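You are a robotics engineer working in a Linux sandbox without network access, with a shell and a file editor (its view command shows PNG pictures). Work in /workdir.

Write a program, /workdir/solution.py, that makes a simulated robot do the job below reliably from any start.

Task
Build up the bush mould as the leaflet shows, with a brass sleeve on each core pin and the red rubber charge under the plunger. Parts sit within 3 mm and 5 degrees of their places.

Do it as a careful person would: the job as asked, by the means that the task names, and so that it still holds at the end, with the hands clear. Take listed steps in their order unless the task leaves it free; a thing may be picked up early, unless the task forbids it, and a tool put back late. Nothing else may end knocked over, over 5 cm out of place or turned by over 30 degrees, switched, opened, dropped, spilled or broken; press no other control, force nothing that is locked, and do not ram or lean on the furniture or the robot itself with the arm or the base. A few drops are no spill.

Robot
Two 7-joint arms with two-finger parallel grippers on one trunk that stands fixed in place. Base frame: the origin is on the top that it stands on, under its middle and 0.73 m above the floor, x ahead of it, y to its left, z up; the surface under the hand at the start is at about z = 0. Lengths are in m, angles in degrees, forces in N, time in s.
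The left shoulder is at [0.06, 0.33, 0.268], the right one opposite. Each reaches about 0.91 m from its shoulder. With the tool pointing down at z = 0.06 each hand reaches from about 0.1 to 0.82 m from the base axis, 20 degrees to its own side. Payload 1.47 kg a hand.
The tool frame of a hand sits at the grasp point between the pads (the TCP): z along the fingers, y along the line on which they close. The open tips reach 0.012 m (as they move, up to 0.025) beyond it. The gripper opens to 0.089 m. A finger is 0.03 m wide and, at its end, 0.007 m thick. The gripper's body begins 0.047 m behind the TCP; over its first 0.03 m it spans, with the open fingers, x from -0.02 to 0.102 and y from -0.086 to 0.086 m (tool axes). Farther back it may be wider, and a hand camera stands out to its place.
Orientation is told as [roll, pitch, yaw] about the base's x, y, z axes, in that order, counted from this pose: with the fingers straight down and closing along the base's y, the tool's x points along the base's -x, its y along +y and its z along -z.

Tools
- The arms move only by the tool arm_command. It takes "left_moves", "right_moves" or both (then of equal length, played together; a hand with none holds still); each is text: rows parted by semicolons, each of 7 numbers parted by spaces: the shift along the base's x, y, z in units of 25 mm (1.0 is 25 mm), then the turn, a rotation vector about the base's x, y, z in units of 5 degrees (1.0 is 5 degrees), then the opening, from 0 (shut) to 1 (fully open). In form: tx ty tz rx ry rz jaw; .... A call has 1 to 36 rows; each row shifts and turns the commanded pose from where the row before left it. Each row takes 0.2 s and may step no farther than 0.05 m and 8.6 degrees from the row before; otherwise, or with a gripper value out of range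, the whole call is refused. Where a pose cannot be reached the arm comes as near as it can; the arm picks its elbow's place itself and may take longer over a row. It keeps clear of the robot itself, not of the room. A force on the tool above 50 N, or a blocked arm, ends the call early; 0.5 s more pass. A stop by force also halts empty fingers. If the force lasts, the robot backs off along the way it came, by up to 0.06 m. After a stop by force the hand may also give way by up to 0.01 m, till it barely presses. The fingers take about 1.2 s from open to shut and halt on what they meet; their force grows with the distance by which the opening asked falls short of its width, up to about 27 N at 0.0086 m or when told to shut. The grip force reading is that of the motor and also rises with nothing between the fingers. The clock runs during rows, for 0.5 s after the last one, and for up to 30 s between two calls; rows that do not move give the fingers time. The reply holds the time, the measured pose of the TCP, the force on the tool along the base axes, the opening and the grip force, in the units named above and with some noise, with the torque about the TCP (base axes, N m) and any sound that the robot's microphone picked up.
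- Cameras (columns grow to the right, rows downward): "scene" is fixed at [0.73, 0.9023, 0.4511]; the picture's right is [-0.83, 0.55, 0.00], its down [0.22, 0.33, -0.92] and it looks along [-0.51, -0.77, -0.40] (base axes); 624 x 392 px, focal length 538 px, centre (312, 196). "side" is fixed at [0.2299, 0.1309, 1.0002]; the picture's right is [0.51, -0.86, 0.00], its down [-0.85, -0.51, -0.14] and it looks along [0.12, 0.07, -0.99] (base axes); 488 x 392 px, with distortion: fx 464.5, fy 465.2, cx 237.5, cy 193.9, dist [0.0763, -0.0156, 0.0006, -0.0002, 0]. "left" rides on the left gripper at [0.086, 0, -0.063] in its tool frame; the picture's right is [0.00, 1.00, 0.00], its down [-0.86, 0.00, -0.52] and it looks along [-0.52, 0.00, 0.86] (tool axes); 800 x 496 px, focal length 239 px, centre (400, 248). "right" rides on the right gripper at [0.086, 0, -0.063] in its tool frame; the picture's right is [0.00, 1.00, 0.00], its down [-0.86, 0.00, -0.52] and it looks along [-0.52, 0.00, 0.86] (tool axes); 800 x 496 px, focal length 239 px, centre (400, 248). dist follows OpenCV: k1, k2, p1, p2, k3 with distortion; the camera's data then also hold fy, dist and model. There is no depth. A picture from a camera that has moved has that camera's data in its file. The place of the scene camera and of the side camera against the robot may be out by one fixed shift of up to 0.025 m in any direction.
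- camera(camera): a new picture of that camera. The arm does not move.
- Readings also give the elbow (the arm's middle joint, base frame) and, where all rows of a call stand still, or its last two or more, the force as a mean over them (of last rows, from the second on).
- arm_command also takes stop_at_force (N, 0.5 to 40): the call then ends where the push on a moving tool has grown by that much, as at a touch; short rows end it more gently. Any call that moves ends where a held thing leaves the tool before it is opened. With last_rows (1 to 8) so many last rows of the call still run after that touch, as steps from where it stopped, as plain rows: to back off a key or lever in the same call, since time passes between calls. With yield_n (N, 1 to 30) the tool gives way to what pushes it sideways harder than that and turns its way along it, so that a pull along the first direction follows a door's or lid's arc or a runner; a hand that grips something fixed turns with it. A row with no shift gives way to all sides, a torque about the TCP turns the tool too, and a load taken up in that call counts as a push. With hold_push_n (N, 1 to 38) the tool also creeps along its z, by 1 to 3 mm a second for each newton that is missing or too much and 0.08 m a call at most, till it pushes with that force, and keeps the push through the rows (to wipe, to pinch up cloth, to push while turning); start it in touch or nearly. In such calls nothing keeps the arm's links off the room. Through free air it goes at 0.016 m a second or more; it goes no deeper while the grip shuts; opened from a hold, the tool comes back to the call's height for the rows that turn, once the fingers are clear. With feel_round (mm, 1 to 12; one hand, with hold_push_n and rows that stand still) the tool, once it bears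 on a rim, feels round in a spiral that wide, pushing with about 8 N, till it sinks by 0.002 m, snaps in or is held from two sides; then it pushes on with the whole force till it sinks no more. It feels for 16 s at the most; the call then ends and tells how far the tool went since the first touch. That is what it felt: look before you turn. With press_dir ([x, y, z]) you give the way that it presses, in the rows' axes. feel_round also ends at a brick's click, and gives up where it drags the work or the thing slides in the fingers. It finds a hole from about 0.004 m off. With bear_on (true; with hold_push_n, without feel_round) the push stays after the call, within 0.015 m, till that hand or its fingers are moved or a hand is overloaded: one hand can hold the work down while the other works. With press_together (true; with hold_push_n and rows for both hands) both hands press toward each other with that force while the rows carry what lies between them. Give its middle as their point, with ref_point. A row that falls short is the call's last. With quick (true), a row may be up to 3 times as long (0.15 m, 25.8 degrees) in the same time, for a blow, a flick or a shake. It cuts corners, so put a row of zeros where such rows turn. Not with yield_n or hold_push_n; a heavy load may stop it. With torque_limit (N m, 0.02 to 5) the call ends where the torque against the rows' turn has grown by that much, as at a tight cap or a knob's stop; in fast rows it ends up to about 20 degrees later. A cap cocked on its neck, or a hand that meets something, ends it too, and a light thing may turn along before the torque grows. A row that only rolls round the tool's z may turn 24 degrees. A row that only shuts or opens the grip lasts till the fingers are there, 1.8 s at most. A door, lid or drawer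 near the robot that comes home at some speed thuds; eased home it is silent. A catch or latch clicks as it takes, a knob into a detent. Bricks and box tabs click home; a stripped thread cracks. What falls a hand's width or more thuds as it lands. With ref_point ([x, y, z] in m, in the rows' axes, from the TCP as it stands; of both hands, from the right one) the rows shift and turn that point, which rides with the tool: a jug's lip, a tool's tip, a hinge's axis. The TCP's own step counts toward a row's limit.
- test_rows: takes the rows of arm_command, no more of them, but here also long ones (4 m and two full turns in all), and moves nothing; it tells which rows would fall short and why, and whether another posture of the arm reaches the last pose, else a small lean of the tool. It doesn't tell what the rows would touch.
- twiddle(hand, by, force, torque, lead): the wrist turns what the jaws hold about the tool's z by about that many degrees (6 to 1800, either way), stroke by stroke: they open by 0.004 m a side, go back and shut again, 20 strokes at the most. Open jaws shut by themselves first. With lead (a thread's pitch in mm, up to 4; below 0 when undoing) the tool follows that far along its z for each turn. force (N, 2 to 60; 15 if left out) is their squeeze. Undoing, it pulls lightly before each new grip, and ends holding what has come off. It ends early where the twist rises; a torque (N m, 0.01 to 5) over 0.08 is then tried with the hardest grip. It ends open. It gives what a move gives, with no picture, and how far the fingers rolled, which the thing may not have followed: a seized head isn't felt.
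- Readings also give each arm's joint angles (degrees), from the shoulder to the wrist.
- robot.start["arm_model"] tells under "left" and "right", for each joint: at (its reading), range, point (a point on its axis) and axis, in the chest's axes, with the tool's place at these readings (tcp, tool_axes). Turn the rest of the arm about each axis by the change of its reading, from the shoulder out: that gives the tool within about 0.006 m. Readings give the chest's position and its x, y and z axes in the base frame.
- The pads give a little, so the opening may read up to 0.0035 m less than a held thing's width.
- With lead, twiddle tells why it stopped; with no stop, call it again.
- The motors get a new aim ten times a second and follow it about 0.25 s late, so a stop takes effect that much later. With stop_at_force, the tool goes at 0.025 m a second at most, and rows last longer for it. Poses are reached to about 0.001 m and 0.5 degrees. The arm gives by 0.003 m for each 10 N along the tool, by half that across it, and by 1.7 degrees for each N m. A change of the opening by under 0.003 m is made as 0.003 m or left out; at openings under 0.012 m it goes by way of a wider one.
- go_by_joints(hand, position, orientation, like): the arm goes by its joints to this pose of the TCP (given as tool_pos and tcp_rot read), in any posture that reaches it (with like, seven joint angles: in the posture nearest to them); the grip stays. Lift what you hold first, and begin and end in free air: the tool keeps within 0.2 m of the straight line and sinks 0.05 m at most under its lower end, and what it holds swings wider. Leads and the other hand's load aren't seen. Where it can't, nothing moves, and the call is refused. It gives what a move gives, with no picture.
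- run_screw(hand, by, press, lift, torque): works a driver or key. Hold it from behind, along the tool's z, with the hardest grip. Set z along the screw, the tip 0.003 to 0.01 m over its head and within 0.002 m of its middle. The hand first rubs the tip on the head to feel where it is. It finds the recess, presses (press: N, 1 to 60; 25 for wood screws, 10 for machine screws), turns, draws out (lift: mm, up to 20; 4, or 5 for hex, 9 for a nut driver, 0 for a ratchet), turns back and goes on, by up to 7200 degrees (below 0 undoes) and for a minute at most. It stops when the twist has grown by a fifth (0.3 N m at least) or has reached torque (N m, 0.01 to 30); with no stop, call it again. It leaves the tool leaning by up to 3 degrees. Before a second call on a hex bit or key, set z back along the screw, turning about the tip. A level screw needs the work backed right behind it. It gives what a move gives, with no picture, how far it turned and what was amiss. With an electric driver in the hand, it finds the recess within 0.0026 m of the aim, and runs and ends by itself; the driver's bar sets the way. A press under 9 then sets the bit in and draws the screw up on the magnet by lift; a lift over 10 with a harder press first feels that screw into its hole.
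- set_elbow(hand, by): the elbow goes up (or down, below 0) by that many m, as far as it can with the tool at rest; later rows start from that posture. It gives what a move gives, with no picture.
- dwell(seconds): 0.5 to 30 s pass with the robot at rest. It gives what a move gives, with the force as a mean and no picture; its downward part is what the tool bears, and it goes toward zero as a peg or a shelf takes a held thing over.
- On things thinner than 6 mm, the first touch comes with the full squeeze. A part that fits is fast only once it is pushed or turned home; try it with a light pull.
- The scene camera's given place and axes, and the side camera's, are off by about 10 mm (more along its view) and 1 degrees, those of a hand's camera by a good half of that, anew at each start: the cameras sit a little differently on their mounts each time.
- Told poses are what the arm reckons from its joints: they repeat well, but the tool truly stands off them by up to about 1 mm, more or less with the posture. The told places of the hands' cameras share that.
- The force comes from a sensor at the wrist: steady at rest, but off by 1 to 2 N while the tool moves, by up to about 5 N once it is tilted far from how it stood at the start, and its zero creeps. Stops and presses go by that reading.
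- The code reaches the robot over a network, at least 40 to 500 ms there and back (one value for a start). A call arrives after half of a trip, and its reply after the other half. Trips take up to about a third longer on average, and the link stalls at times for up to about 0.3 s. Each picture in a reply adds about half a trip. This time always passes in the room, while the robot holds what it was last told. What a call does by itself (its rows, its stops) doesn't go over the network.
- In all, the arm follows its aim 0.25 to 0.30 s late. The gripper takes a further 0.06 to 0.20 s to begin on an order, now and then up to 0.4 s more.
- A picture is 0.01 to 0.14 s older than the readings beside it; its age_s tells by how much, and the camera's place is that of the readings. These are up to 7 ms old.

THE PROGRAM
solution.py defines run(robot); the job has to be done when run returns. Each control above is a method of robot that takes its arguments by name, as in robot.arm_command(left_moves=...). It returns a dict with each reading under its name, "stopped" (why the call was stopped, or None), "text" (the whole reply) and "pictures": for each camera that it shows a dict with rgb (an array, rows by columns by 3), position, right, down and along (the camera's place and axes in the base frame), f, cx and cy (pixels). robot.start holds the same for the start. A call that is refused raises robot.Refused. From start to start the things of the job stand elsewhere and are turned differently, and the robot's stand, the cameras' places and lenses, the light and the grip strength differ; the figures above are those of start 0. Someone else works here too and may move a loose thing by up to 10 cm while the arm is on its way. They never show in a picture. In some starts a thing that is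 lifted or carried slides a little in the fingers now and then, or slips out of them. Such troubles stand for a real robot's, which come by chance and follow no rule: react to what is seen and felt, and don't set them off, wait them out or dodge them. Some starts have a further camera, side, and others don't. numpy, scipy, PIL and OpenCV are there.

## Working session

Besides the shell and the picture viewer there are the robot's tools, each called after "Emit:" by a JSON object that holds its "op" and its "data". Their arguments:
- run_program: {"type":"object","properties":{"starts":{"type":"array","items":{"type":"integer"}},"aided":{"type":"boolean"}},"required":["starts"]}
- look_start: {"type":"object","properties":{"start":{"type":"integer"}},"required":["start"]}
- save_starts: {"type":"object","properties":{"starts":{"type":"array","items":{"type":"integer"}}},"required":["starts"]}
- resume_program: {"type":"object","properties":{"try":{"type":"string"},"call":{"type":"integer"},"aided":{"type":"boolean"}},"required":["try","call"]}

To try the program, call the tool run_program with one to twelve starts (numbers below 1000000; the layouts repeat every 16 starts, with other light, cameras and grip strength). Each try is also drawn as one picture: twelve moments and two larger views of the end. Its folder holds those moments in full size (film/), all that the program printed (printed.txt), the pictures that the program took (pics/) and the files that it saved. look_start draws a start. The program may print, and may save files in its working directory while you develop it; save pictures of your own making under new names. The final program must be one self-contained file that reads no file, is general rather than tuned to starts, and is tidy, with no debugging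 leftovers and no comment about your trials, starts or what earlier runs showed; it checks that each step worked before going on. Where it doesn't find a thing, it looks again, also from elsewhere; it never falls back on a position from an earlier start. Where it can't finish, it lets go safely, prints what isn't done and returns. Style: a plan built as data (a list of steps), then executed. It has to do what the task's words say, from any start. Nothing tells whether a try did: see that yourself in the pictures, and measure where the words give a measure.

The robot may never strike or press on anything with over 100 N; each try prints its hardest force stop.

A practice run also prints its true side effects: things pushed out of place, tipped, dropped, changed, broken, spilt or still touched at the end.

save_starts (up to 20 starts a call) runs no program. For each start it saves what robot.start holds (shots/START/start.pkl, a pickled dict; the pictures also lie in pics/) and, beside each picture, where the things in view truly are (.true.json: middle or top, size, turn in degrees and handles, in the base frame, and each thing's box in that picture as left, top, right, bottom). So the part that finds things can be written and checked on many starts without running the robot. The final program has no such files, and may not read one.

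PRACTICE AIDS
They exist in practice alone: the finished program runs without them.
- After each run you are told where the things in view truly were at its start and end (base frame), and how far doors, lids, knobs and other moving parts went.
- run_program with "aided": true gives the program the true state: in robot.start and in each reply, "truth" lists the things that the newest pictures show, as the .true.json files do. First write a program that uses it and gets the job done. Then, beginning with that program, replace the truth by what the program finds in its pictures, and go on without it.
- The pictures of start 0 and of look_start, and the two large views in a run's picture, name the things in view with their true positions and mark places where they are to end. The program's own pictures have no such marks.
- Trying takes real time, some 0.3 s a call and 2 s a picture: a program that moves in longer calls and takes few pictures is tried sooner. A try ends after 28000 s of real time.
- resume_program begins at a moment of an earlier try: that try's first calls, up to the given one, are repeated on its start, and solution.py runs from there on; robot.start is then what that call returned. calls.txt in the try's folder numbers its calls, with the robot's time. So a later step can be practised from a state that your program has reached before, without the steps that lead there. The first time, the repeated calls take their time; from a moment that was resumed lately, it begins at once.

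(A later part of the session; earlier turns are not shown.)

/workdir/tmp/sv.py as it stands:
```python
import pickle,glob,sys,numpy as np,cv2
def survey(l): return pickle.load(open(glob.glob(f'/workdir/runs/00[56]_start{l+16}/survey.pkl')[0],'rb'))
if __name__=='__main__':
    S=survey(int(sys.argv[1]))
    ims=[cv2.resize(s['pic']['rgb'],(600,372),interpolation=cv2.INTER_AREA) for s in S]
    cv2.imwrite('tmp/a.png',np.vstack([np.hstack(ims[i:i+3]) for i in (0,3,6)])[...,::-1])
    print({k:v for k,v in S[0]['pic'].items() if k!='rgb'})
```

```bash
cd /workdir; cat src/e_search.py src/f_plan.py
```

```text
# ---------------------------------------------------------------------------------------------------
# Searching: where on the bench do the pictures look like a thing?
# ---------------------------------------------------------------------------------------------------

WORK_AREA = ((0.0, -0.30), (1.0, 0.80))


def ramp(values, low, high):
    return np.clip((values - low) / (high - low), 0, 1)


def colour_layers(tones):
    """How much each pixel is of each colour, from log colours relative to the bench's."""
    light, red, blue = tones.mean(-1), tones[..., 0] - tones[..., 1], tones[..., 2] - tones[..., 1]
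    grey = ramp(np.abs(red), 0.25, 0.13) * ramp(np.abs(blue - 0.04), 0.25, 0.14)
    return {"black": ramp(light, -0.6, -1.2), "dark": ramp(light, -0.2, -0.55) * grey,
            "steel": ramp(light, -0.6, -0.3) * grey, "blue": ramp(blue - red, 0.3, 0.5),
            "red": ramp(red, 0.32, 0.5), "brass": ramp(blue, -0.18, -0.4) * ramp(red, 0.5, 0.35)}


def bench_colour(view):
    """The colour of the bare bench in a picture: the brighter half of what it shows of the work area."""
    grid = np.mgrid[0.05:0.9:0.01, -0.1:0.5:0.01, 0:1].reshape(3, -1).T
    pixels, seen = view.project(grid)
    seen &= ~view.covered(grid)
    colours = view.sample(pixels[seen][None])[0] if seen.sum() > 20 else view.image.reshape(-1, 3)
    return np.median(colours[colours.sum(1) >= np.median(colours.sum(1))], axis=0)


def hand_mask(view):
    """0 where the hand or its load covers a picture, else 1."""
    columns, rows = np.meshgrid(*(np.arange(2, size, 4) for size in view.size))
    rays = np.c_[(np.c_[columns.ravel(), rows.ravel()] - view.centre) / view.focal, np.ones(rows.size)]
    free = ~view.covered(apply(view.camera, rays), 4 * MM).reshape(rows.shape)
    return cv2.resize(free.astype(np.float32), tuple(view.size))


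def marks(layer, weight, points, directions=None):
    """Template marks (layer, point, direction, weight) that share a weight."""
    directions = [None] * len(points) if directions is None else directions
    return [(layer, point, direction, weight / len(points)) for point, direction in zip(points, directions)]


def level_loop(length, width, z):
    return corners((-length / 2, -width / 2, z), (length / 2, width / 2, z))[[0, 4, 6, 2]]


def template(shape):
    """The marks by which a thing that stands on the bench is known."""
    top = shape.height
    if shape is LEAFLET:
        rules = [(on_leaflet(-0.2, up), on_leaflet(0.2, up)) for up in LEAFLET_RULES[1:5]]
        picture = np.array([on_leaflet(x, 0.047) for x in (0.035, 0.05, 0.15, 0.165)])
        return marks("edge", 2.0, *along_edges(rules, 0.02)) + marks("blue", 0.5, picture)
    if shape.radius:
        out = []
        for z in top * np.array([0.35, 0.6, 0.85]):
            out += marks(shape.colour if shape.bore else "black", 0.3, circle(0, 0, z, shape.radius / 2, 4))
            out += marks(shape.colour if shape.bore else "black", -0.3, circle(0, 0, z, shape.radius + 0.007, 8))
        return out + (marks("black", 0.3, np.array([(0, 0, top)])) if shape.bore else [])
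    out = marks("edge", 1.0, *along_loop(level_loop(shape.length, shape.width, top), 0.008))
    face = along_loop(level_loop(shape.length - 0.014, shape.width - 0.014, top), 0.016)[0]
    if shape.colour:
        out += marks(shape.colour, 0.7, face) + marks("busy", -0.3, face)
    if shape.colour not in ("", "steel"):
        out += marks(shape.colour, -0.5, along_loop(level_loop(shape.length + 0.02, shape.width + 0.02, top), 0.02)[0])
    if shape.colour and shape.holes:
        out += marks("black", 0.5, np.array([(x, y, top) for x, y, _ in shape.holes]))
    return out


def lying_template(shape):
    """The marks of a rod that lies along x."""
    size, colour = shape.radius, "brass" if shape is SLEEVE else "black" if shape is GUIDE_PIN else "dark"
    return (marks("edge", 1.0, *along_loop(level_loop(shape.height, 2 * size, size), 0.003))
            + marks(colour, 0.7, spaced((0.003 - shape.height / 2, 0, size), (shape.height / 2 - 0.003, 0, size), 0.004))
            + marks(colour, -0.7, along_loop(level_loop(shape.height + 0.012, 2 * size + 0.012, size), 0.006)[0]))


def joint_template(things):
    """The marks of a thing with what is set into it, as far as they show from above, in the frame of the first."""
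    out = []
    for thing in things:
        if len(things) > 1 and thing.shape in (CORE_PIN, SLEEVE):
            continue
        local = inverse(things[0].pose) @ thing.pose
        for layer, point, direction, weight in template(thing.shape):
            place = apply(thing.pose, point)
            if not any(other.hides(place + (0, 0, 1), place[None])[0] for other in things if other is not thing):
                out.append((layer, apply(local, point), None if direction is None else local[:3, :3] @ direction, weight))
    return out


class Chart:
    """Pictures laid onto level planes over a part of the bench, and averaged there."""

    MARGIN = 0.1

    def __init__(self, views, area, cell):
        self.views = [(view, bench_colour(view), hand_mask(view)) for view in views]
        self.cell, self.origin = cell, np.array(area[0]) - self.MARGIN
        self.xs, self.ys = (np.arange(low - self.MARGIN, high + self.MARGIN, cell) for low, high in zip(*area))
        self.levels = {}

    def level(self, z):
        """The layers of the plane at a height: colours, edges by their doubled angle, and busyness."""
        z = round(z / self.cell) * self.cell
        if z not in self.levels:
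            grid = np.stack(np.meshgrid(self.xs, self.ys, [z], indexing="ij"), -1)[:, :, 0]
            sums, total = {}, 0.02 * len(self.views)
            for view, bench, mask in self.views:
                pixels, seen = view.project(grid)
                weight = seen * cv2.remap(mask, *pixels.astype(np.float32).transpose(2, 0, 1), cv2.INTER_LINEAR)
                weight = (weight * unit(grid - view.camera[:3, 3])[..., 2] ** 2).astype(np.float32)
                tones = np.log((view.sample(pixels) + 15) / (bench + 15))
                across, along = (cv2.Sobel(tones, -1, *order) / 8 for order in ((0, 1), (1, 0)))
                scale = 1 / ((across ** 2 + along ** 2).sum(2) + 0.06 ** 2)
                layers = colour_layers(tones) | {
                    "cos": (along ** 2 - across ** 2).sum(2) * scale, "sin": -2 * (across * along).sum(2) * scale,
                    "busy": 1 - 0.06 ** 2 * scale}
                for name, layer in layers.items():
                    sums[name] = sums.get(name, 0) + weight * layer
                total = total + weight
            self.levels[z] = {name: cv2.GaussianBlur(layer / total, (0, 0), 0.7) for name, layer in sums.items()}
        return self.levels[z]

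    def best_poses(self, pattern, period, count, z=0.0):
        """The poses at which a template fits best, the best first, each with its share of the full score."""
        size = max(np.hypot(*mark[1][:2]) for mark in pattern)
        pad = int(size / self.cell) + 2
        padded = {}
        shape = len(self.xs), len(self.ys)
        best, best_yaw = np.full(shape, -1.0), np.zeros(shape)
        for yaw in np.linspace(0, period, int(np.radians(period) * size / (1.8 * self.cell)) + 1, endpoint=False):
            turn, score = pose(yaw=yaw), np.zeros(shape, np.float32)
            for layer, point, direction, weight in pattern:
                terms = [(layer, weight)]
                if layer == "edge":
                    doubled = 2 * (np.arctan2(direction[1], direction[0]) + np.radians(yaw))
                    terms = [("cos", weight * np.cos(doubled)), ("sin", weight * np.sin(doubled))]
                x, y = np.rint(apply(turn, point)[:2] / self.cell).astype(int) + pad
                for name, factor in terms:
                    key = name, round(point[2] / self.cell)
                    if key not in padded:
                        padded[key] = np.pad(self.level(z + point[2])[name], pad)
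                    score += np.float32(factor) * padded[key][x:x + shape[0], y:y + shape[1]]
            best_yaw[score > best] = yaw
            best = np.maximum(best, score)
        edge, apart = int(self.MARGIN / self.cell), int(min(0.012 + size / 8, size) / self.cell)
        inner = best[edge:-edge, edge:-edge]
        poses, full = [], sum(max(mark[3], 0) for mark in pattern)
        for _ in range(count):
            x, y = np.array(np.unravel_index(inner.argmax(), inner.shape)) + edge
            poses.append((pose(self.xs[x], self.ys[y], z, best_yaw[x, y]), best[x, y] / full))
            best[max(x - apart, 0):x + apart + 1, max(y - apart, 0):y + apart + 1] = -1
        return poses


# ---------------------------------------------------------------------------------------------------
# Planning: room for the hand, grips and routes
# ---------------------------------------------------------------------------------------------------

TRAVEL_HEIGHT = 0.098  # what hangs lowest from a hand passes over every pin at this height
PAD_DEPTH = 0.008      # from the finger tips to the middle of what they hold


def balls(points, radius):
    return np.c_[points, np.full(len(points), radius)]


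def trunk_balls(arms):
    """The arms' columns and the mast between them."""
    mast = [balls(spaced((0, 0, 0), (0, 0, 0.06), 0.01), 0.049),
            balls(spaced((-0.09, 0, 0.098), (0.058, 0, 0.098), 0.01), 0.032),
            balls(spaced((0, 0, 0.11), (-0.2, 0, 0.76), 0.02), 0.035)]
    return np.vstack(mast + [balls(spaced((*arm.shoulder[:2], 0), arm.shoulder, 0.015), 0.068) for arm in arms])


class Room:
    """What one arm has to keep clear of."""

    def __init__(self, arm, arms, things):
        self.arm = arm
        bulky = [trunk_balls(arms)]
        for other in arms:
            if other is not arm:
                centres, radii = other.links(other.angles)
                bulky += [np.c_[centres[0], radii + 0.02], balls([other.shoulder], 0.14),
                          balls(apply(other.tool, [(0, 0, -0.02), (0.03, 0, -0.1)]), 0.11)]
        bulky += [balls(thing.skin(), 0.008) for thing in things if thing.shape is LEAFLET]
        self.bulky = np.vstack(bulky)
        self.all = np.vstack(bulky + [balls(thing.skin(), 0) for thing in things if thing.shape is not LEAFLET])

    def around(self, frame, boxes):
        """The least gap between some boxes in a frame and anything in the room, up to 3 cm."""
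        low, high = np.array(boxes).transpose(1, 0, 2)
        local = (self.all[:, :3] - frame[:3, 3]) @ frame[:3, :3]
        reach = self.all[:, 3:] + 0.03
        near = ((local > low.min(0) - reach) & (local < high.max(0) + reach)).all(1)
        outside = np.maximum(np.maximum(low[:, None] - local[near], local[near] - high[:, None]), 0)
        return (np.linalg.norm(outside, axis=2) - self.all[near, 3]).min(initial=0.03)

    def hand_gap(self, tool, opening):
        return self.around(tool, finger_boxes(opening) + HAND_BOXES)

    def load_gap(self, shape, frame):
        return self.around(frame, [((-shape.length / 2, -shape.width / 2, 0),
                                    (shape.length / 2, shape.width / 2, shape.height))])

    def arm_gap(self, angles):
        """The least gap around the wrist and forearm of a posture."""
        centres, radii = self.arm.links(angles)
        beyond = np.linalg.norm(centres[0] - self.arm.shoulder, axis=1) > 0.22
        apart = np.linalg.norm(centres[0][beyond, None] - self.bulky[:, :3], axis=2)
        return (apart - radii[beyond, None] - self.bulky[:, 3]).min()

    def gap(self, tools, opening, load=None):
        """The least gap over some tool poses, with a load (shape, hold); negative if one is out of reach."""
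        postures, reached = self.arm.postures(tools)
        if not reached.all():
            return -1.0
        gaps = [min(self.hand_gap(tool, opening), self.arm_gap(angles)) for tool, angles in zip(tools, postures)]
        if load:
            gaps += [self.load_gap(load[0], tool @ load[1]) for tool in tools]
        return min(gaps)

    def route(self, goal, opening, load=None):
        """A free path from the tool's pose to a goal, swinging about the shoulder; None if there is none."""
        arm = self.arm
        start, end = arm.to_polar(arm.tool), arm.to_polar(goal)
        needed = min(0.012, self.gap([goal], opening, load) - MM, max(self.gap([arm.tool], opening, load), 0) - MM)
        if needed < -MM:
            return None
        for rise, (inner, outer) in itertools.product((0, 0.05, 0.12, 0.2, 0.28), ((0, 1), (0.3, 0.55), (0.3, 0.36))):
            stops = [start, start.copy(), end.copy(), end]
            for stop in stops[1:3]:
                stop[1] = np.clip(stop[1], inner, outer)
                stop[2] = max(stop[2], min(start[2], end[2]) + rise)
            path = []
            for a, b in zip(stops, stops[1:]):
                change = np.abs(b - a)
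                count = max(np.hypot(np.radians(change[0]) * max(a[1], b[1]), np.hypot(*change[1:3])) / 0.03,
                            (abs((b - a)[0] + (b - a)[3]) + change[4:].sum()) / 7.5)
                path += [arm.from_polar(*stop) for stop in np.linspace(a, b, int(np.ceil(count)) + 1)[1:]]
            path = path or [goal]
            if self.gap(path[:-1] or path, opening, load) >= needed:
                return path
        return None


def grasp(shape, tips, lean=0.0, offset=0.0):
    """The tool's pose in the frame of a thing that it holds, with its lowest tip corner at a height."""
    height = tips + PAD_DEPTH * np.cos(np.radians(lean)) + 0.015 * abs(np.sin(np.radians(lean)))
    return pose(offset, 0, height, pitch=lean) @ DOWN @ pose(z=PAD_DEPTH - tip_reach(shape.width))


def lowest_tip(tool, opening):
    return apply(tool, np.vstack([corners(*box) for box in finger_boxes(opening)[::4]]))[:, 2].min()


def raised(tool, height):
    """The tool moved straight up or down till its open finger tips are at a height."""
    return shifted(tool, z=height - lowest_tip(tool, 0.02))


@dataclass
class Grip:
    arm: Arm
    grasp: np.ndarray  # the tool in the thing's frame
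    pick_turn: float   # which way round the thing is taken
    place_turn: float  # and set down
    opening: float
    skew: float = 0.0  # a sideways lean at the pick only, for the farthest reach
    cost: float = 0.0

    def pick_tool(self, thing_pose, width):
        pad = pose(z=tip_reach(width) - PAD_DEPTH)
        return thing_pose @ pose(yaw=self.pick_turn) @ self.grasp @ pad @ pose(roll=self.skew) @ inverse(pad)


def best_pose(room, tools, width, opening, clear_height, bound):
    """Of some tool poses, the one that is best reached from above and has most room: (cost, index)."""
    above = [shifted(tool, z=clear_height) for tool in tools]
    postures, reached = room.arm.postures(tools + above)
    reached = reached.reshape(2, -1).all(0)
    strain = 0.4 * (postures[:, 6] / 180) ** 2 + 0.5 * ramp(postures[:, 3], 55, 36) + 0.5 * ramp(postures[:, 3], 172, 179)
    best = bound, None
    for index in sorted(np.flatnonzero(reached), key=lambda index: strain[index]):
        if strain[index] >= best[0]:
            break
        gap = min(room.hand_gap(tools[index], opening), room.hand_gap(tools[index], width) + MM)
        if gap > 0:
            gap = min(gap, room.arm_gap(postures[index]), room.arm_gap(postures[len(tools) + index]),
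                      *(room.hand_gap(shifted(tools[index], z=share * clear_height), opening) for share in (0.2, 0.6, 1)))
        cost = strain[index] + 4 * ramp(gap, 0.008, 0) ** 2
        if gap > MM and cost < best[0]:
            best = cost, index
    return best


def plan_grip(rooms, thing, start, target, tip_heights, floor):
    """The easiest grip that takes a thing from a pose and sets it at a target, with the tips above a floor."""
    shape = thing.shape
    turns = np.arange(0, 360, 15) if shape.radius else (0, 180)
    offsets = (0,) if shape.radius else (0, -0.012, 0.012, -0.024, 0.024)
    options = []
    for (room, arm_cost), (rank, tips), lean, offset, margin, skew in itertools.product(
            rooms, enumerate(tip_heights), (0, 7, -7, 14, -14, 21, -21, 28, -28), offsets, (0.007, 0.0035),
            (0, 6, -6, 12, -12, 18, -18) if not shape.radius else (0,)):
        if not (skew and (offset or rank or margin < 0.005)):
            cost = (arm_cost + 0.8 * rank + (lean / 16) ** 2 + (offset / 0.014) ** 2 + 0.6 * (margin < 0.005)
                    + 2 * bool(skew) + (skew / 9) ** 2)
            options.append((cost, room, grasp(shape, tips, lean, offset), shape.width + 2 * margin, skew))
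    best = None
    for cost, room, tool, opening, skew in sorted(options, key=lambda option: option[0]):
        bound = (best.cost if best else 20.0) - cost
        if bound <= 0:
            break
        picks = [Grip(room.arm, tool, turn, 0, opening, skew).pick_tool(start, shape.width) for turn in turns]
        pick_cost, pick = best_pose(room, picks, shape.width, opening, TRAVEL_HEIGHT - start[2, 3], bound)
        if pick is not None:
            places = [target @ pose(yaw=turn) @ tool for turn in turns]
            places = [shifted(place, z=max(0, floor + 0.005 - lowest_tip(place, shape.width))) for place in places]
            place_cost, place = best_pose(room, places, shape.width, shape.width + 0.008,
                                          max(TRAVEL_HEIGHT - target[2, 3], 0.04), bound - pick_cost)
            if place is not None:
                best = Grip(room.arm, tool, turns[pick], turns[place], opening, skew, cost + pick_cost + place_cost)
    return best
```

```bash
cd /workdir; cat src/g_job.py src/z_dev.py; cat tmp/dev.py
```

```text
# ---------------------------------------------------------------------------------------------------
# The plan
# ---------------------------------------------------------------------------------------------------

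@dataclass(frozen=True)
class Step:
    title: str
    shape: Shape
    x: float      # its place along the base
    seat: float   # the height of its underside once it is home
    mouth: float  # the height of its underside when it first meets the mould
    floor: float  # the height of the face that the fingers have to stay above
    tips: tuple   # how far down the part the fingers may reach, the best first


PLAN = ([Step(f"core pin {n}", CORE_PIN, x, 0.010, 0.028, 0.028, (0.027,)) for n, x in enumerate(CORE_PLACES, 1)]
        + [Step(f"sleeve {n}", SLEEVE, x, 0.028, 0.053, 0.028, (0.009, 0.013)) for n, x in enumerate(CORE_PLACES, 1)]
        + [Step(f"guide pin {n}", GUIDE_PIN, x, 0.010, 0.028, 0.028, (0.044,)) for n, x in enumerate(GUIDE_PLACES, 1)]
        + [Step("cavity plate", PLATE, 0, 0.028, 0.074, 0.028, (0.009, 0.014)),
           Step("transfer pot", POT, 0, 0.054, 0.074, 0.054, (0.008, 0.013)),
           Step("rubber charge", CHARGE, 0, 0.060, 0.078, 0.078, (0.005,)),
           Step("plunger", PLUNGER, 0, 0.071, 0.078, 0.078, (0.014,))])

# Tool poses about the shoulder: bearing, radius, height, spin, pitch
SURVEY = [(-45, 0.27, 0.33, 0, 0), (10, 0.27, 0.33, 0, 0), (25, 0.45, 0.33, 0, -15), (-10, 0.52, 0.33, 0, -15),
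          (-42, 0.55, 0.33, 0, -15), (-40, 0.48, 0.33, -90, 0), (-5, 0.45, 0.33, -90, 0), (5, 0.45, 0.33, 90, 0),
          (-30, 0.48, 0.33, 90, 0)]
PARKED = {"left": (65, 0.30, 0.40), "right": (-15, 0.26, 0.40)}


def period_of(shape):
    return 0 if shape.radius else 360 if shape in (BLOCK, LEAFLET) else 180


def level(frame, z):
    return pose(frame[0, 3], frame[1, 3], z, heading(frame))


def move_group(things, frame):
    motion = frame @ inverse(things[0].pose)
    for thing in things:
        thing.pose = motion @ thing.pose


def settle_group(views, things, scene, reach, z):
    """Fits upright things that stand at a known height; gives the support for the result."""
    move_group(things, level(things[0].pose, z))
    fit(views, [standing(things)], scene, reach)
    share = support(views, things, scene)
    move_group(things, level(things[0].pose, z))
    return share


def candidates(views, chart, things, scene, count):
    """The poses on the bench at which a group of things shows best: (merit, pose), the best first."""
    pattern, before = joint_template(things), things[0].pose
    full = sum(max(mark[3], 0) for mark in pattern)
    found = []
    for frame, score in chart.best_poses(pattern, period_of(things[0].shape), count):
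        move_group(things, frame)
        share = settle_group(views, things, scene, 3.0 if len(views) > 3 else 5.0, 0.0)
        found.append((share * score / full, things[0].pose))
    move_group(things, before)
    return sorted(found, key=lambda entry: -entry[0])


class Job:
    def __init__(self, robot):
        self.arms = [Arm(robot, "left"), Arm(robot, "right")]
        self.base, self.block, self.leaflet = (Thing(shape, pose()) for shape in (BASE, BLOCK, LEAFLET))
        self.scene = []
        self.held, self.hold = None, None
        self.built = {}

    # ---- moving ----

    def room(self, arm, without=None):
        return Room(arm, self.arms, [thing for thing in self.scene if thing is not without])

    def load(self):
        return self.held and (self.held.shape, self.hold)

    def go(self, goal):
        """Takes the hand at work along a free route to a pose."""
        arm = self.arm
        path = self.room(arm, self.held).route(goal, max(arm.opening, arm.jaw * FULL_OPENING), self.load())
        if path is None:
            raise Setback("no free route")
        stopped = arm.follow(path)
        if stopped or distance(arm.tool, goal) > 0.004 or angle_between(arm.tool, goal) > 2.5:
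            raise Setback(f"the hand didn't get where it was sent ({stopped})")

    def creep(self, goal, step=0.005):
        """A straight move that ends at the first touch; tells whether it got there."""
        return not self.arm.straight(goal, step, stop_at_force=5)

    def align(self, goal):
        for _ in range(2):
            if distance(self.arm.tool, goal) > 0.4 * MM or angle_between(self.arm.tool, goal) > 0.3:
                self.arm.straight(goal)

    def engage(self, arm):
        """Makes an arm the one at work, with the other one out of the way."""
        if arm is not self.arm:
            self.go(self.arm.from_polar(*PARKED[self.arm.name]))
            self.arm = arm
        if not arm.calibrated:
            self.calibrate()

    # ---- finding things ----

    def group(self, thing):
        """A thing's holder, or itself, with all that is set into it."""
        root = thing.holder or thing
        return [root] + [other for other in self.scene if other.holder is root]

    def survey(self):
        left, right = self.arms
        for arm in (right, left):
            arm.jaw = 0.15
            arm.straight(shifted(arm.tool, z=max(0.38 - arm.tool[2, 3], 0)))
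        right.by_joints(right.from_polar(*PARKED["right"]))
        left.by_joints(left.from_polar(*SURVEY[0]))
        views = [left.look()]
        for stop in SURVEY[1:]:
            self.go(left.from_polar(*stop))
            views.append(left.look())
        rough, pot = Chart(views, WORK_AREA, 0.005), Thing(POT, pose())
        for thing in (self.base, pot):
            thing.pose = rough.best_poses(template(thing.shape), 180, 1)[0][0]
        fit(views, [standing([self.base]), standing([pot])], (), 10, left)
        chart = Chart(views, WORK_AREA, 0.0025)
        pins = [Thing(shape, pose(*at, STORE_FLOOR), self.block)
                for shape, store in ((CORE_PIN, CORE_STORE), (GUIDE_PIN, GUIDE_STORE)) for at in store]
        groups = [[self.base], [pot], [self.block] + pins]
        groups += [[Thing(shape, pose())] for shape in (PLATE, CHARGE, PLUNGER, SLEEVE, SLEEVE, SLEEVE)]
        for things in groups:
            found = [entry for entry in candidates(views, chart, things, self.scene, 5 if things[0].shape.radius else 3)
                     if all(distance(entry[1], other.pose) > 0.014 for other in self.scene)]
            move_group(things, found[0][1])
            log("found", things[0].shape.name, show(found[0][1]), [round(entry[0], 2) for entry in found])  #DEV
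            self.scene += things
        chart = Chart(views, ((0.2, -0.6), (1.1, 0.6)), 0.004)
        self.leaflet.pose = candidates(views, chart, [self.leaflet], (), 3)[0][1]
        self.scene.append(self.leaflet)
        self.survey_views = views
        log("mount", show(left.mount), "leaflet", show(self.leaflet.pose))  #DEV

    def calibrate(self):
        """Finds how the camera of the arm at work sits, from views of the mould from all round."""
        arm, things = self.arm, self.group(self.base)
        arm.jaw = 0.6
        room = self.room(arm)
        top = max(thing.pose[2, 3] + thing.shape.height for thing in things)
        views = []
        for spin, height in ((0, 0.16), (-100, 0.13), (-50, 0.075), (40, 0.13), (110, 0.075)):
            bearing = arm.to_polar(self.base.pose @ DOWN)[0]
            options = [self.base.pose @ pose(0, 0, top + height + rise, bearing + spin + 180 - heading(self.base.pose), lean)
                       @ DOWN @ pose(x=-0.02) for rise in (0, 0.05, 0.12) for lean in (0, 15, -15)]
            for tool in options:
                if room.gap([tool], 0.06) > 0.015:
                    self.go(tool)
                    views.append(arm.look())
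                    break
        if arm is not self.arms[0]:
            known = self.base.pose
            self.locate(self.base, views[0], 0.04)
            shift = known[:3, 3] - self.base.pose[:3, 3]
            arm.mount = pose(*shift @ views[0].told[:3, :3])
            move_group(things, known)
        fit(views, [standing(things)], self.scene, 10, arm)
        log("calibrated", arm.name, len(views), show(arm.mount), show(self.base.pose), support(views, things, self.scene))  #DEV
        move_group(things, level(self.base.pose, 0))
        arm.calibrated = True

    def locate(self, thing, view, within):
        """Finds a thing again near its last place; tells how far it has moved, or None."""
        things = self.group(thing)
        root, before = things[0], things[0].pose
        others = [other for other in self.scene if other not in things and other.shape is root.shape]
        for half in (0.008, within):
            chart = Chart([view], (before[:2, 3] - half, before[:2, 3] + half), 0.0015)
            found = [entry for entry in candidates([view], chart, things, self.scene, 1 if half < 0.01 else 4)
                     if all(distance(entry[1], other.pose) > 0.012 for other in others)]
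            log("locate", root.shape.name, half, [(round(merit, 2), show(frame)) for merit, frame in found[:2]])  #DEV
            if found and found[0][0] > (0.42 if half < 0.01 else 0.3):
                turn = wrap(heading(found[0][1]) - heading(before), period_of(root.shape) or 1e-9)
                move_group(things, pose(*found[0][1][:3, 3], heading(before) + turn))
                return distance(root.pose, before) + abs(np.radians(turn)) * root.shape.length / 2
        return None

    # ---- the steps ----

    def target(self, step):
        return self.base.pose @ pose(step.x, 0, step.seat)

    def choose(self, step, thing):
        rooms = [(self.room(arm, thing), 0.0 if arm is self.arm else 1.2) for arm in self.arms]
        grip = plan_grip(rooms, thing, thing.pose, self.target(step), step.tips, step.floor)
        if grip is None:
            raise Setback("no way to grip it")
        log("grip", grip.arm.name, round(grip.cost, 2), show(grip.grasp @ DOWN), grip.pick_turn, grip.place_turn, grip.opening, grip.skew)  #DEV
        return grip

    def fetch(self, step):
        thing = min((thing for thing in self.scene if thing.shape is step.shape and thing.holder is not self.base),
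                    key=lambda thing: distance(thing.pose, self.base.pose))
        shape = thing.shape
        for _ in range(4):
            grip = self.choose(step, thing)
            self.engage(grip.arm)
            arm = self.arm
            arm.jaw = grip.opening / FULL_OPENING
            self.go(raised(grip.pick_tool(thing.pose, shape.width), TRAVEL_HEIGHT))
            moved = self.locate(thing, arm.look(), 0.13)
            if moved is None:
                raise Setback("it isn't where it was")
            if moved < 0.005:
                break
        z = thing.pose[2, 3]
        if not self.creep(raised(grip.pick_tool(thing.pose, shape.width), z + shape.height + 0.012)):
            raise Setback("something is in the hand's way")
        view = arm.look()
        before = thing.pose
        share = settle_group([view], [thing], self.scene, 4, z)
        log("close", show(before), show(thing.pose), share)  #DEV
        pick = grip.pick_tool(thing.pose, shape.width)
        self.align(shifted(pick, z=arm.tool[2, 3] - pick[2, 3]))
        if not self.creep(pick, 0.003):
            raise Setback("the fingers met something")
        log("at pick", show(inverse(pick) @ arm.tool))  #DEV
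        arm.set_opening(0)
        if abs(arm.opening - shape.width + 0.0015) > 0.004:
            raise Setback("the grip missed")
        self.held, thing.holder = thing, None
        self.hold = inverse(arm.tool) @ thing.pose @ pose(yaw=grip.pick_turn)
        arm.straight(shifted(arm.tool, z=0.02), 0.004)
        arm.straight(shifted(arm.tool, z=TRAVEL_HEIGHT - z - 0.02), 0.015)
        self.measure_hold(arm.look())
        return grip

    def measure_hold(self, view):
        thing = self.held
        thing.pose = view.tool @ self.hold
        pivot = view.tool @ pose(z=tip_reach(thing.shape.width) - PAD_DEPTH)
        loose = spread(0.6, 1, 2, 0.5, 1, 0.01) if thing.shape.radius else spread(3, 1.5, 3, 1, 3, 1)
        unknown = Unknown([thing], pivot, loose)
        fit([view], [unknown], (), 5)
        log("hold", (unknown.moved[:3] * 1000).round(2), np.degrees(unknown.moved[3:]).round(2), support([view], [thing]))  #DEV
        self.hold = inverse(view.tool) @ thing.pose

    def place_tool(self, step, grip):
        upright = self.target(step) @ pose(yaw=grip.place_turn)
        return upright @ inverse(self.hold)

    def set_down(self, step, grip):
        arm, thing = self.arm, self.held
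        over = max(TRAVEL_HEIGHT, step.mouth + 0.025) - step.seat
        room = self.room(arm, thing)
        above = shifted(self.place_tool(step, grip), z=over)
        sides = [above @ pose(y=side) for side in (0.09, -0.09)] if thing.shape.length > 0.1 else [above]
        for tool in sides:
            if room.gap([tool], arm.opening, self.load()) > 0.012:
                self.go(tool)
                view = arm.look()
                self.measure_hold(view)
                self.locate(self.base, view, 0.13)
        self.go(shifted(self.place_tool(step, grip), z=over))
        if not self.creep(shifted(self.place_tool(step, grip), z=step.mouth - step.seat + 0.012)):
            raise Setback("something is in the part's way")
        view = arm.look()
        self.measure_hold(view)
        if len(sides) == 1:
            share = settle_group([view], self.group(self.base), self.scene, 3, 0)
            log("base", show(self.base.pose), share)  #DEV
        place = self.place_tool(step, grip)
        mouth = shifted(place, z=step.mouth - step.seat + 0.003)
        self.creep(mouth, 0.003)
        self.align(mouth)
        log("at mouth", show(inverse(mouth) @ arm.tool))  #DEV
        deepest = shifted(place, z=max(-0.008, step.floor + 0.002 - lowest_tip(place, arm.opening)))
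        for _ in range(3):
            stopped = arm.straight(deepest, 0.0015, stop_at_force=8)
            log("underside at", (arm.tool @ self.hold)[2, 3].round(4))  #DEV
            if not stopped or (arm.tool @ self.hold)[2, 3] < step.seat + 0.006:
                break
        arm.follow([arm.tool])
        thing.pose = arm.tool @ self.hold
        arm.set_opening(thing.shape.width + 0.008)
        self.held, thing.holder = None, self.base
        thing.pose = self.target(step)
        arm.straight(raised(arm.tool, max(step.seat + thing.shape.height, step.floor) + 0.025), 0.008)
        view = arm.look()
        share = settle_group([view], self.group(self.base), self.scene, 3, 0)
        unknown = Unknown([thing], thing.pose, spread(0.3, 0.3, 5, 0.3, 0.3, 0.01) if thing.shape.radius else spread(3, 3, 5, 2, 2, 3))
        fit([view], [unknown], self.scene, 6)
        log("placed", show(self.base.pose), share, show(inverse(self.target(step)) @ thing.pose), support([view], [thing], self.scene))  #DEV
        thing.pose = self.target(step)
        arm.straight(raised(arm.tool, max(TRAVEL_HEIGHT, lowest_tip(arm.tool, 0.02))))


def run(robot):
    job = Job(robot)
    start_log(job)  #DEV
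    job.survey()
    job.calibrate()
    for step in PLAN:
        log("====", step.title)  #DEV
        job.set_down(step, job.fetch(step))
    job.go(job.arm.from_polar(*PARKED[job.arm.name]))


import pickle, time, traceback
LOG = {"job": None, "views": [], "file": None, "t": 0.0, "truth": None}


def show(frame):
    return "(%.1f %.1f %.1f | %.1f %.1f %.1f)" % (*frame[:3, 3] * 1000, *Rotation.from_matrix(frame[:3, :3]).as_euler("ZYX", degrees=True))


def log(*words):
    if LOG["file"] is None:
        LOG["file"] = open("log.txt", "w")
    LOG["file"].write(" ".join("%.2f" % w if isinstance(w, float) and abs(w) > .1 else str(w) for w in words) + "\n")
    LOG["file"].flush()


def start_log(job):
    LOG["job"] = job


def log_reply(arm, reply):
    log("    %.1f %s %s F%s T%s w%.1f g%.0f j%s %s" % (reply["time_s"], arm.name[0], show(arm.tool @ DOWN), arm.force.round(1).tolist(),
        np.round(reply[arm.name + "_ft_torque"], 2).tolist(), arm.opening * 1000, arm.squeeze, arm.angles[[2, 3, 6]].round().astype(int).tolist(), reply["stopped"] or ""))


def log_view(view, picture):
    job = LOG["job"]
    index = len(LOG["views"])
    LOG["views"].append(dict(pic={k: v for k, v in picture.items() if k != "rgb"}, arm=view.arm.name, lens=view.arm.lens, mount=view.arm.mount, opening=view.opening,
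                             scene=[(t.shape.name, t.pose, t.holder and t.holder.shape.name, t is view.arm.held) for t in job.scene], hold=view.arm.hold))
    log("    view", index)
    pickle.dump(LOG["views"], open("views.pkl", "wb"))


real_run = run


def run(robot):
    try:
        real_run(robot)
    except Exception:
        log(traceback.format_exc())
        print(traceback.format_exc()[-300:])
import sys,pickle,glob,time,types
sys.path.insert(0,'/workdir/tmp')
from plot import things as truth_things
from sv import survey
def log_reply(*a): pass
def log_view(v,p): v.rgb=p['rgb']
def log(*a): pass
for f in sorted(glob.glob('/workdir/src/[a-f]_*.py')): exec(compile(open(f).read(),f,'exec'))
np.set_printoptions(precision=3,suppress=True,linewidth=170)
NAMES={'mould base':BASE,'cavity plate':PLATE,'transfer pot':POT,'rubber charge':CHARGE,'mould plunger':PLUNGER,'mould leaflet':LEAFLET,'pin block':BLOCK,'brass sleeve':SLEEVE,'core pin':CORE_PIN,'guide pin':GUIDE_PIN}
def true_scene(l):
    out=[]
    for t in truth_things(l):
        if t['name'] in NAMES:
            s=NAMES[t['name']];yaw=t['yaw']
            out.append(Thing(s,pose(*t['centre'][:2],t['foot_top_z'][0],yaw)))
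    return out
def survey_views(l):
    arm=types.SimpleNamespace(mount=np.eye(4),held=None,hold=None);V=[]
    for s in survey(l):
        arm.lens=inverse(s['tool'])@camera_pose(s['pic']);arm.opening=s['opening'];V.append(View(s['pic'],arm));V[-1].rgb=s['pic']['rgb']
    return arm,V
def draw(v,things,scene=(),k=2):
    im=cv2.resize(v.rgb,None,fx=k,fy=k,interpolation=cv2.INTER_CUBIC)
    for t in things:
        P,q,n,dk=v.visible_edges(t,scene)
        for p,d in zip(q,dk): cv2.circle(im,tuple(((p+.5)*k*16-8).astype(int)),12,(255,0,255) if d else (0,255,0),-1,cv2.LINE_AA,4)
    return im
def mstr(m): return f"{m[:3,3]*1000} {Rotation.from_matrix(m[:3,:3]).as_rotvec(degrees=True)}"
SH={s.name:s for s in NAMES.values()}
class Replay:
    def __init__(s,run):
        s.dir=glob.glob(f'/workdir/runs/*{run}')[-1];s.meta=pickle.load(open(s.dir+'/views.pkl','rb'))
        s.files=sorted((f for f in glob.glob(s.dir+'/pics/*.png') if not f.split('/')[-1].startswith('000_')),key=lambda f:int(f.split('/')[-1].split('_')[0]))
    def get(s,i):
        m=s.meta[i];arm=types.SimpleNamespace(mount=m['mount'],lens=m['lens'],opening=m['opening'],name=m['arm'],held=None,hold=None)
        v=View(dict(m['pic'],rgb=cv2.imread(s.files[i])[...,::-1].copy()),arm);sc=[];held=None
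        for n,p,h,hd in m['scene']:
            sc.append(Thing(SH[n],p,h))
            if hd: held=sc[-1];held.pose=v.tool@m['hold']
        for t in sc: t.holder=next((o for o in sc if o.shape.name==t.holder),None)
        if held: arm.held=held;arm.hold=m['hold'];v.load=Thing(held.shape,held.pose)
        return v,sc,held
def crop(im,k=2,box=(230,60,570,400)): return im[box[1]*k:box[3]*k,box[0]*k:box[2]*k]
def tile(ims,n,path='/workdir/tmp/a.png'):
    ims=list(ims)
    while len(ims)%n: ims.append(0*ims[0])
    cv2.imwrite(path,np.vstack([np.hstack(ims[i:i+n]) for i in range(0,len(ims),n)])[...,::-1])
def show(f): return "(%.1f %.1f %.1f | %.1f %.1f %.1f)" % (*f[:3,3]*1000,*Rotation.from_matrix(f[:3,:3]).as_euler("ZYX",degrees=True))
```

```bash
cd /workdir; ls runs; ls runs/008_start6 | head; cat runs/008_start6/printed.txt | head -30; grep -v '^    ' runs/008_start6/log.txt | cut -c1-200 | head -120
```

```text
002_start0
003_start0
004_start11
005_start16
005_start17
005_start18
005_start19
005_start20
005_start21
005_start22
005_start23
006_start24
006_start25
006_start26
006_start27
006_start28
006_start29
006_start30
006_start31
007_start3
008_start3
008_start6
008_start8
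calls.txt
film
film.png
log.txt
pics
printed.txt
solution.py
views.pkl
found base (578.2 44.7 0.0 | 89.3 0.0 0.0) [0.57, 0.21, 0.2]
found transfer pot (747.9 -24.5 -0.0 | 167.9 0.0 0.0) [0.68, 0.31, 0.27]
found pin block (368.8 50.5 0.0 | -167.0 0.0 0.0) [0.46, 0.16, 0.08]
found cavity plate (735.5 80.7 0.0 | 175.2 0.0 0.0) [0.64, 0.36, 0.32]
found rubber charge (709.9 274.7 0.0 | 71.9 0.0 0.0) [0.57, 0.23, 0.21]
found plunger (569.3 252.9 0.0 | 26.5 0.0 0.0) [0.5, 0.26, 0.25]
found brass sleeve (332.7 140.1 0.0 | -0.0 0.0 0.0) [0.55, 0.49, 0.45, 0.16, 0.15]
found brass sleeve (589.2 -87.6 0.0 | -0.0 0.0 -0.0) [0.49, 0.45, 0.16, 0.15]
found brass sleeve (478.6 -51.6 0.0 | 0.0 0.0 -0.0) [0.45, 0.16, 0.15]
mount (-0.7 -2.4 4.9 | -0.0 0.0 0.2) leaflet (672.4 -221.4 -0.0 | -178.6 0.0 0.0)
calibrated left 5 (-0.6 -1.6 4.7 | 0.0 0.1 0.3) (578.2 44.4 -0.0 | 89.3 -0.0 -0.0) 0.85
==== core pin 1
grip left 0.01 (0.0 0.0 52.2 | 0.0 0.0 0.0) 285 60 0.024 0
locate pin block 0.008 [(0.5, '(368.1 50.4 0.0 | -167.1 0.0 0.0)')]
close (403.9 82.2 4.0 | -167.1 0.0 0.0) (403.9 82.9 4.0 | -167.1 0.0 0.0) 0.71
at pick (-0.4 0.4 -0.2 | 0.1 0.4 0.1)
hold [-0.    0.32 -0.15] [-0.01  0.04  0.  ] 0.37
hold [0.05 0.48 0.13] [-0.02  0.16  0.  ] 0.64
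locate base 0.008 [(0.62, '(577.7 44.5 0.0 | 89.4 0.0 0.0)')]
hold [ 0.01  0.13 -0.07] [-0.    0.07  0.  ] 0.48
base (578.0 44.5 0.0 | 89.3 0.0 0.0) 0.79
at mouth (0.2 0.8 0.2 | 0.3 0.2 -0.0)
underside at 0.0128
placed (577.8 44.4 0.0 | 89.4 0.0 0.0) 0.70 (-0.0 0.0 0.7 | 0.0 -0.0 -0.0) 0.38
==== core pin 2
grip left 0.01 (0.0 0.0 52.2 | 0.0 0.0 0.0) 315 30 0.024 0
locate pin block 0.008 [(0.55, '(368.1 50.1 0.0 | -167.1 0.0 0.0)')]
close (363.0 72.6 4.0 | -167.1 0.0 0.0) (362.5 73.4 4.0 | -167.1 0.0 0.0) 0.71
at pick (0.1 -0.3 0.6 | -0.4 0.0 0.0)
hold [0.06 0.48 0.03] [-0.07  0.23 -0.  ] 0.60
hold [ 0.01  0.22 -0.31] [-0.04  0.11  0.  ] 0.61
locate base 0.008 [(0.66, '(578.1 44.4 -0.0 | 89.4 0.0 0.0)')]
hold [ 0.03  0.07 -0.01] [-0.06  0.09  0.  ] 0.61
base (578.0 44.4 0.0 | 89.3 0.0 0.0) 0.73
at mouth (-0.5 0.4 0.6 | -0.1 -0.2 0.4)
underside at 0.0102
placed (578.0 44.3 0.0 | 89.3 0.0 0.0) 0.74 (-0.0 0.1 0.9 | 0.0 -0.0 -0.0) 0.65
==== core pin 3
grip left 0.01 (0.0 0.0 52.2 | 0.0 0.0 0.0) 300 30 0.024 0
locate pin block 0.008 [(0.56, '(368.4 50.9 0.0 | -167.1 0.0 0.0)')]
close (322.4 63.9 4.0 | -167.1 0.0 0.0) (321.7 64.3 4.0 | -167.1 0.0 0.0) 0.67
at pick (-0.0 0.1 -0.1 | 0.4 0.1 -0.1)
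hold [0.09 0.9  0.68] [-0.13  0.15 -0.  ] 0.66
hold [-0.01  0.24 -0.37] [-0.04  0.06 -0.  ] 0.63
locate base 0.008 [(0.69, '(578.1 44.4 0.0 | 89.3 0.0 0.0)')]
hold [ 0.02 -0.13 -0.45] [ 0.01  0.18 -0.  ] 0.62
base (577.7 44.6 0.0 | 89.3 0.0 0.0) 0.72
at mouth (0.8 0.3 0.8 | -0.0 -0.0 -0.1)
underside at 0.0097
placed (577.9 44.6 0.0 | 89.3 0.0 0.0) 0.75 (0.0 0.0 1.1 | 0.0 0.0 -0.0) 0.62
==== sleeve 1
grip left 1.01 (0.0 0.0 34.3 | 0.0 0.0 0.0) 225 0 0.03 0
locate brass sleeve 0.008 [(0.69, '(588.8 -87.8 0.0 | -0.0 0.0 -0.0)')]
close (588.8 -87.8 0.0 | -0.0 0.0 0.0) (588.4 -87.8 -0.0 | -0.0 0.0 -0.0) 0.81
at pick (-0.1 -0.2 -1.0 | -0.2 0.0 0.1)
hold [-0.11  0.56 -1.15] [-0.   -0.24  0.  ] 0.79
hold [-0.02  0.09  0.06] [-0.03  0.06  0.  ] 0.68
locate base 0.008 [(0.41, '(578.3 44.5 0.0 | 89.4 0.0 0.0)')]
locate base 0.13 [(0.4, '(578.3 44.5 0.0 | 89.4 0.0 0.0)'), (0.19, '(577.9 6.8 0.0 | 89.3 0.0 0.0)')]
hold [-0.05 -0.16 -0.06] [-0.02 -0.12  0.  ] 0.77
base (578.1 44.6 0.0 | 89.4 0.0 0.0) 0.82
at mouth (-0.1 -0.0 0.1 | -0.0 0.2 -0.1)
underside at 0.0291
placed (578.2 44.8 0.0 | 89.4 0.0 0.0) 0.75 (0.0 -0.2 0.9 | -0.0 -0.0 0.0) 0.78
==== sleeve 2
grip left 0.93 (0.0 0.0 34.3 | 0.0 0.0 0.0) 135 0 0.03 0
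locate brass sleeve 0.008 [(0.69, '(478.3 -50.7 0.0 | 0.0 0.0 -0.0)')]
close (478.3 -50.7 0.0 | 0.0 0.0 0.0) (478.2 -50.0 0.0 | 0.0 0.0 -0.0) 0.79
at pick (0.5 -0.1 -0.1 | -0.1 -0.1 -0.0)
hold [0.08 0.4  0.12] [-0.01  0.04 -0.  ] 0.72
hold [ 0.09  0.04 -0.13] [ 0.02  0.04 -0.  ] 0.68
locate base 0.008 [(0.45, '(578.3 44.5 0.0 | 89.4 0.0 0.0)')]
hold [0.04 0.05 0.01] [ 0.01  0.05 -0.  ] 0.66
base (578.2 44.2 0.0 | 89.2 0.0 0.0) 0.72
at mouth (0.2 0.0 -0.5 | -0.1 -0.1 0.0)
underside at 0.0277
placed (578.4 44.4 -0.0 | 89.2 0.0 0.0) 0.75 (0.0 -0.2 -0.2 | -0.0 -0.0 0.0) 0.81
==== sleeve 3
grip left 0.93 (0.0 0.0 34.3 | 0.0 0.0 0.0) 150 0 0.03 0
locate brass sleeve 0.008 [(0.67, '(332.8 140.1 0.0 | -0.0 0.0 -0.0)')]
close (332.8 140.1 0.0 | -0.0 0.0 0.0) (332.0 140.5 0.0 | -0.0 0.0 0.0) 0.82
at pick (0.5 -0.1 -0.1 | -0.1 0.0 -0.1)
hold [-0.04  0.6  -0.09] [ 0.01 -0.17 -0.  ] 0.74
hold [ 0.02 -0.   -0.22] [-0.01 -0.05 -0.  ] 0.73
locate base 0.008 [(0.45, '(578.3 44.4 0.0 | 89.3 0.0 0.0)')]
hold [ 0.1   0.05 -0.08] [ 0.    0.06 -0.  ] 0.72
base (578.3 44.4 -0.0 | 89.4 0.0 0.0) 0.73
at mouth (0.5 -0.4 0.0 | -0.1 -0.1 0.4)
underside at 0.028
placed (578.4 44.5 -0.0 | 89.2 0.0 0.0) 0.77 (0.0 -0.2 0.7 | -0.0 -0.0 0.0) 0.80
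==== guide pin 1
grip left 0.0 (0.0 0.0 69.3 | 0.0 0.0 0.0) 300 75 0.028 0
locate pin block 0.008 [(0.46, '(368.1 50.6 0.0 | -167.2 0.0 0.0)')]
close (400.5 34.4 4.0 | -167.2 0.0 0.0) (400.7 34.9 4.0 | -167.2 0.0 0.0) 0.75
at pick (-0.6 -0.2 -0.5 | -0.1 0.0 -0.3)
hold [ 0.06  0.89 -0.06] [-0.19  0.47 -0.  ] 0.78
hold [-0.09 -0.02 -0.04] [-0.1  -0.19 -0.  ] 0.77
locate base 0.008 [(0.46, '(578.2 44.5 0.0 | 89.4 0.0 0.0)')]
hold [0.18 0.2  0.06] [-0.12  0.62  0.  ] 0.82
base (578.0 44.9 0.0 | 89.3 0.0 0.0) 0.81
at mouth (-0.1 0.3 -0.0 | 0.2 0.1 0.1)
underside at 0.0097
placed (577.8 44.7 0.0 | 89.3 0.0 0.0) 0.77 (0.0 0.0 0.3 | -0.0 0.0 -0.0) 0.54
==== guide pin 2
grip left 0.0 (0.0 0.0 69.3 | 0.0 0.0 0.0) 300 75 0.028 0
locate pin block 0.008 [(0.48, '(368.3 50.7 -0.0 | -167.2 0.0 0.0)')]
close (346.1 22.1 4.0 | -167.2 0.0 0.0) (346.2 22.2 4.0 | -167.2 0.0 0.0) 0.76
at pick (-0.7 0.1 1.2 | 0.1 0.4 0.2)
hold [ 0.09  0.64 -0.07] [-0.03  0.38  0.  ] 0.65
hold [-0.05  0.32  0.02] [-0.09  0.02 -0.  ] 0.82
locate base 0.008 [(0.38, '(578.2 44.0 0.0 | 89.1 0.0 0.0)')]
locate base 0.13 [(0.38, '(578.2 44.0 0.0 | 89.1 0.0 0.0)'), (0.16, '(577.8 10.0 0.0 | 88.8 0.0 0.0)')]
hold [ 0.04 -0.35  0.03] [ 0.08  0.25 -0.  ] 0.74
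base (577.8 44.2 0.0 | 89.3 0.0 0.0) 0.71
at mouth (0.4 -0.3 -0.1 | -0.2 0.2 -0.1)
underside at 0.01
placed (578.1 44.4 0.0 | 89.2 0.0 0.0) 0.71 (0.1 -0.0 0.1 | -0.0 0.0 0.0) 0.76
==== cavity plate
grip left 0.26 (1.7 0.0 32.9 | 0.0 7.0 0.0) 0 0 0.068 0
locate cavity plate 0.008 [(0.44, '(735.4 79.8 0.0 | 175.1 0.0 0.0)')]
```

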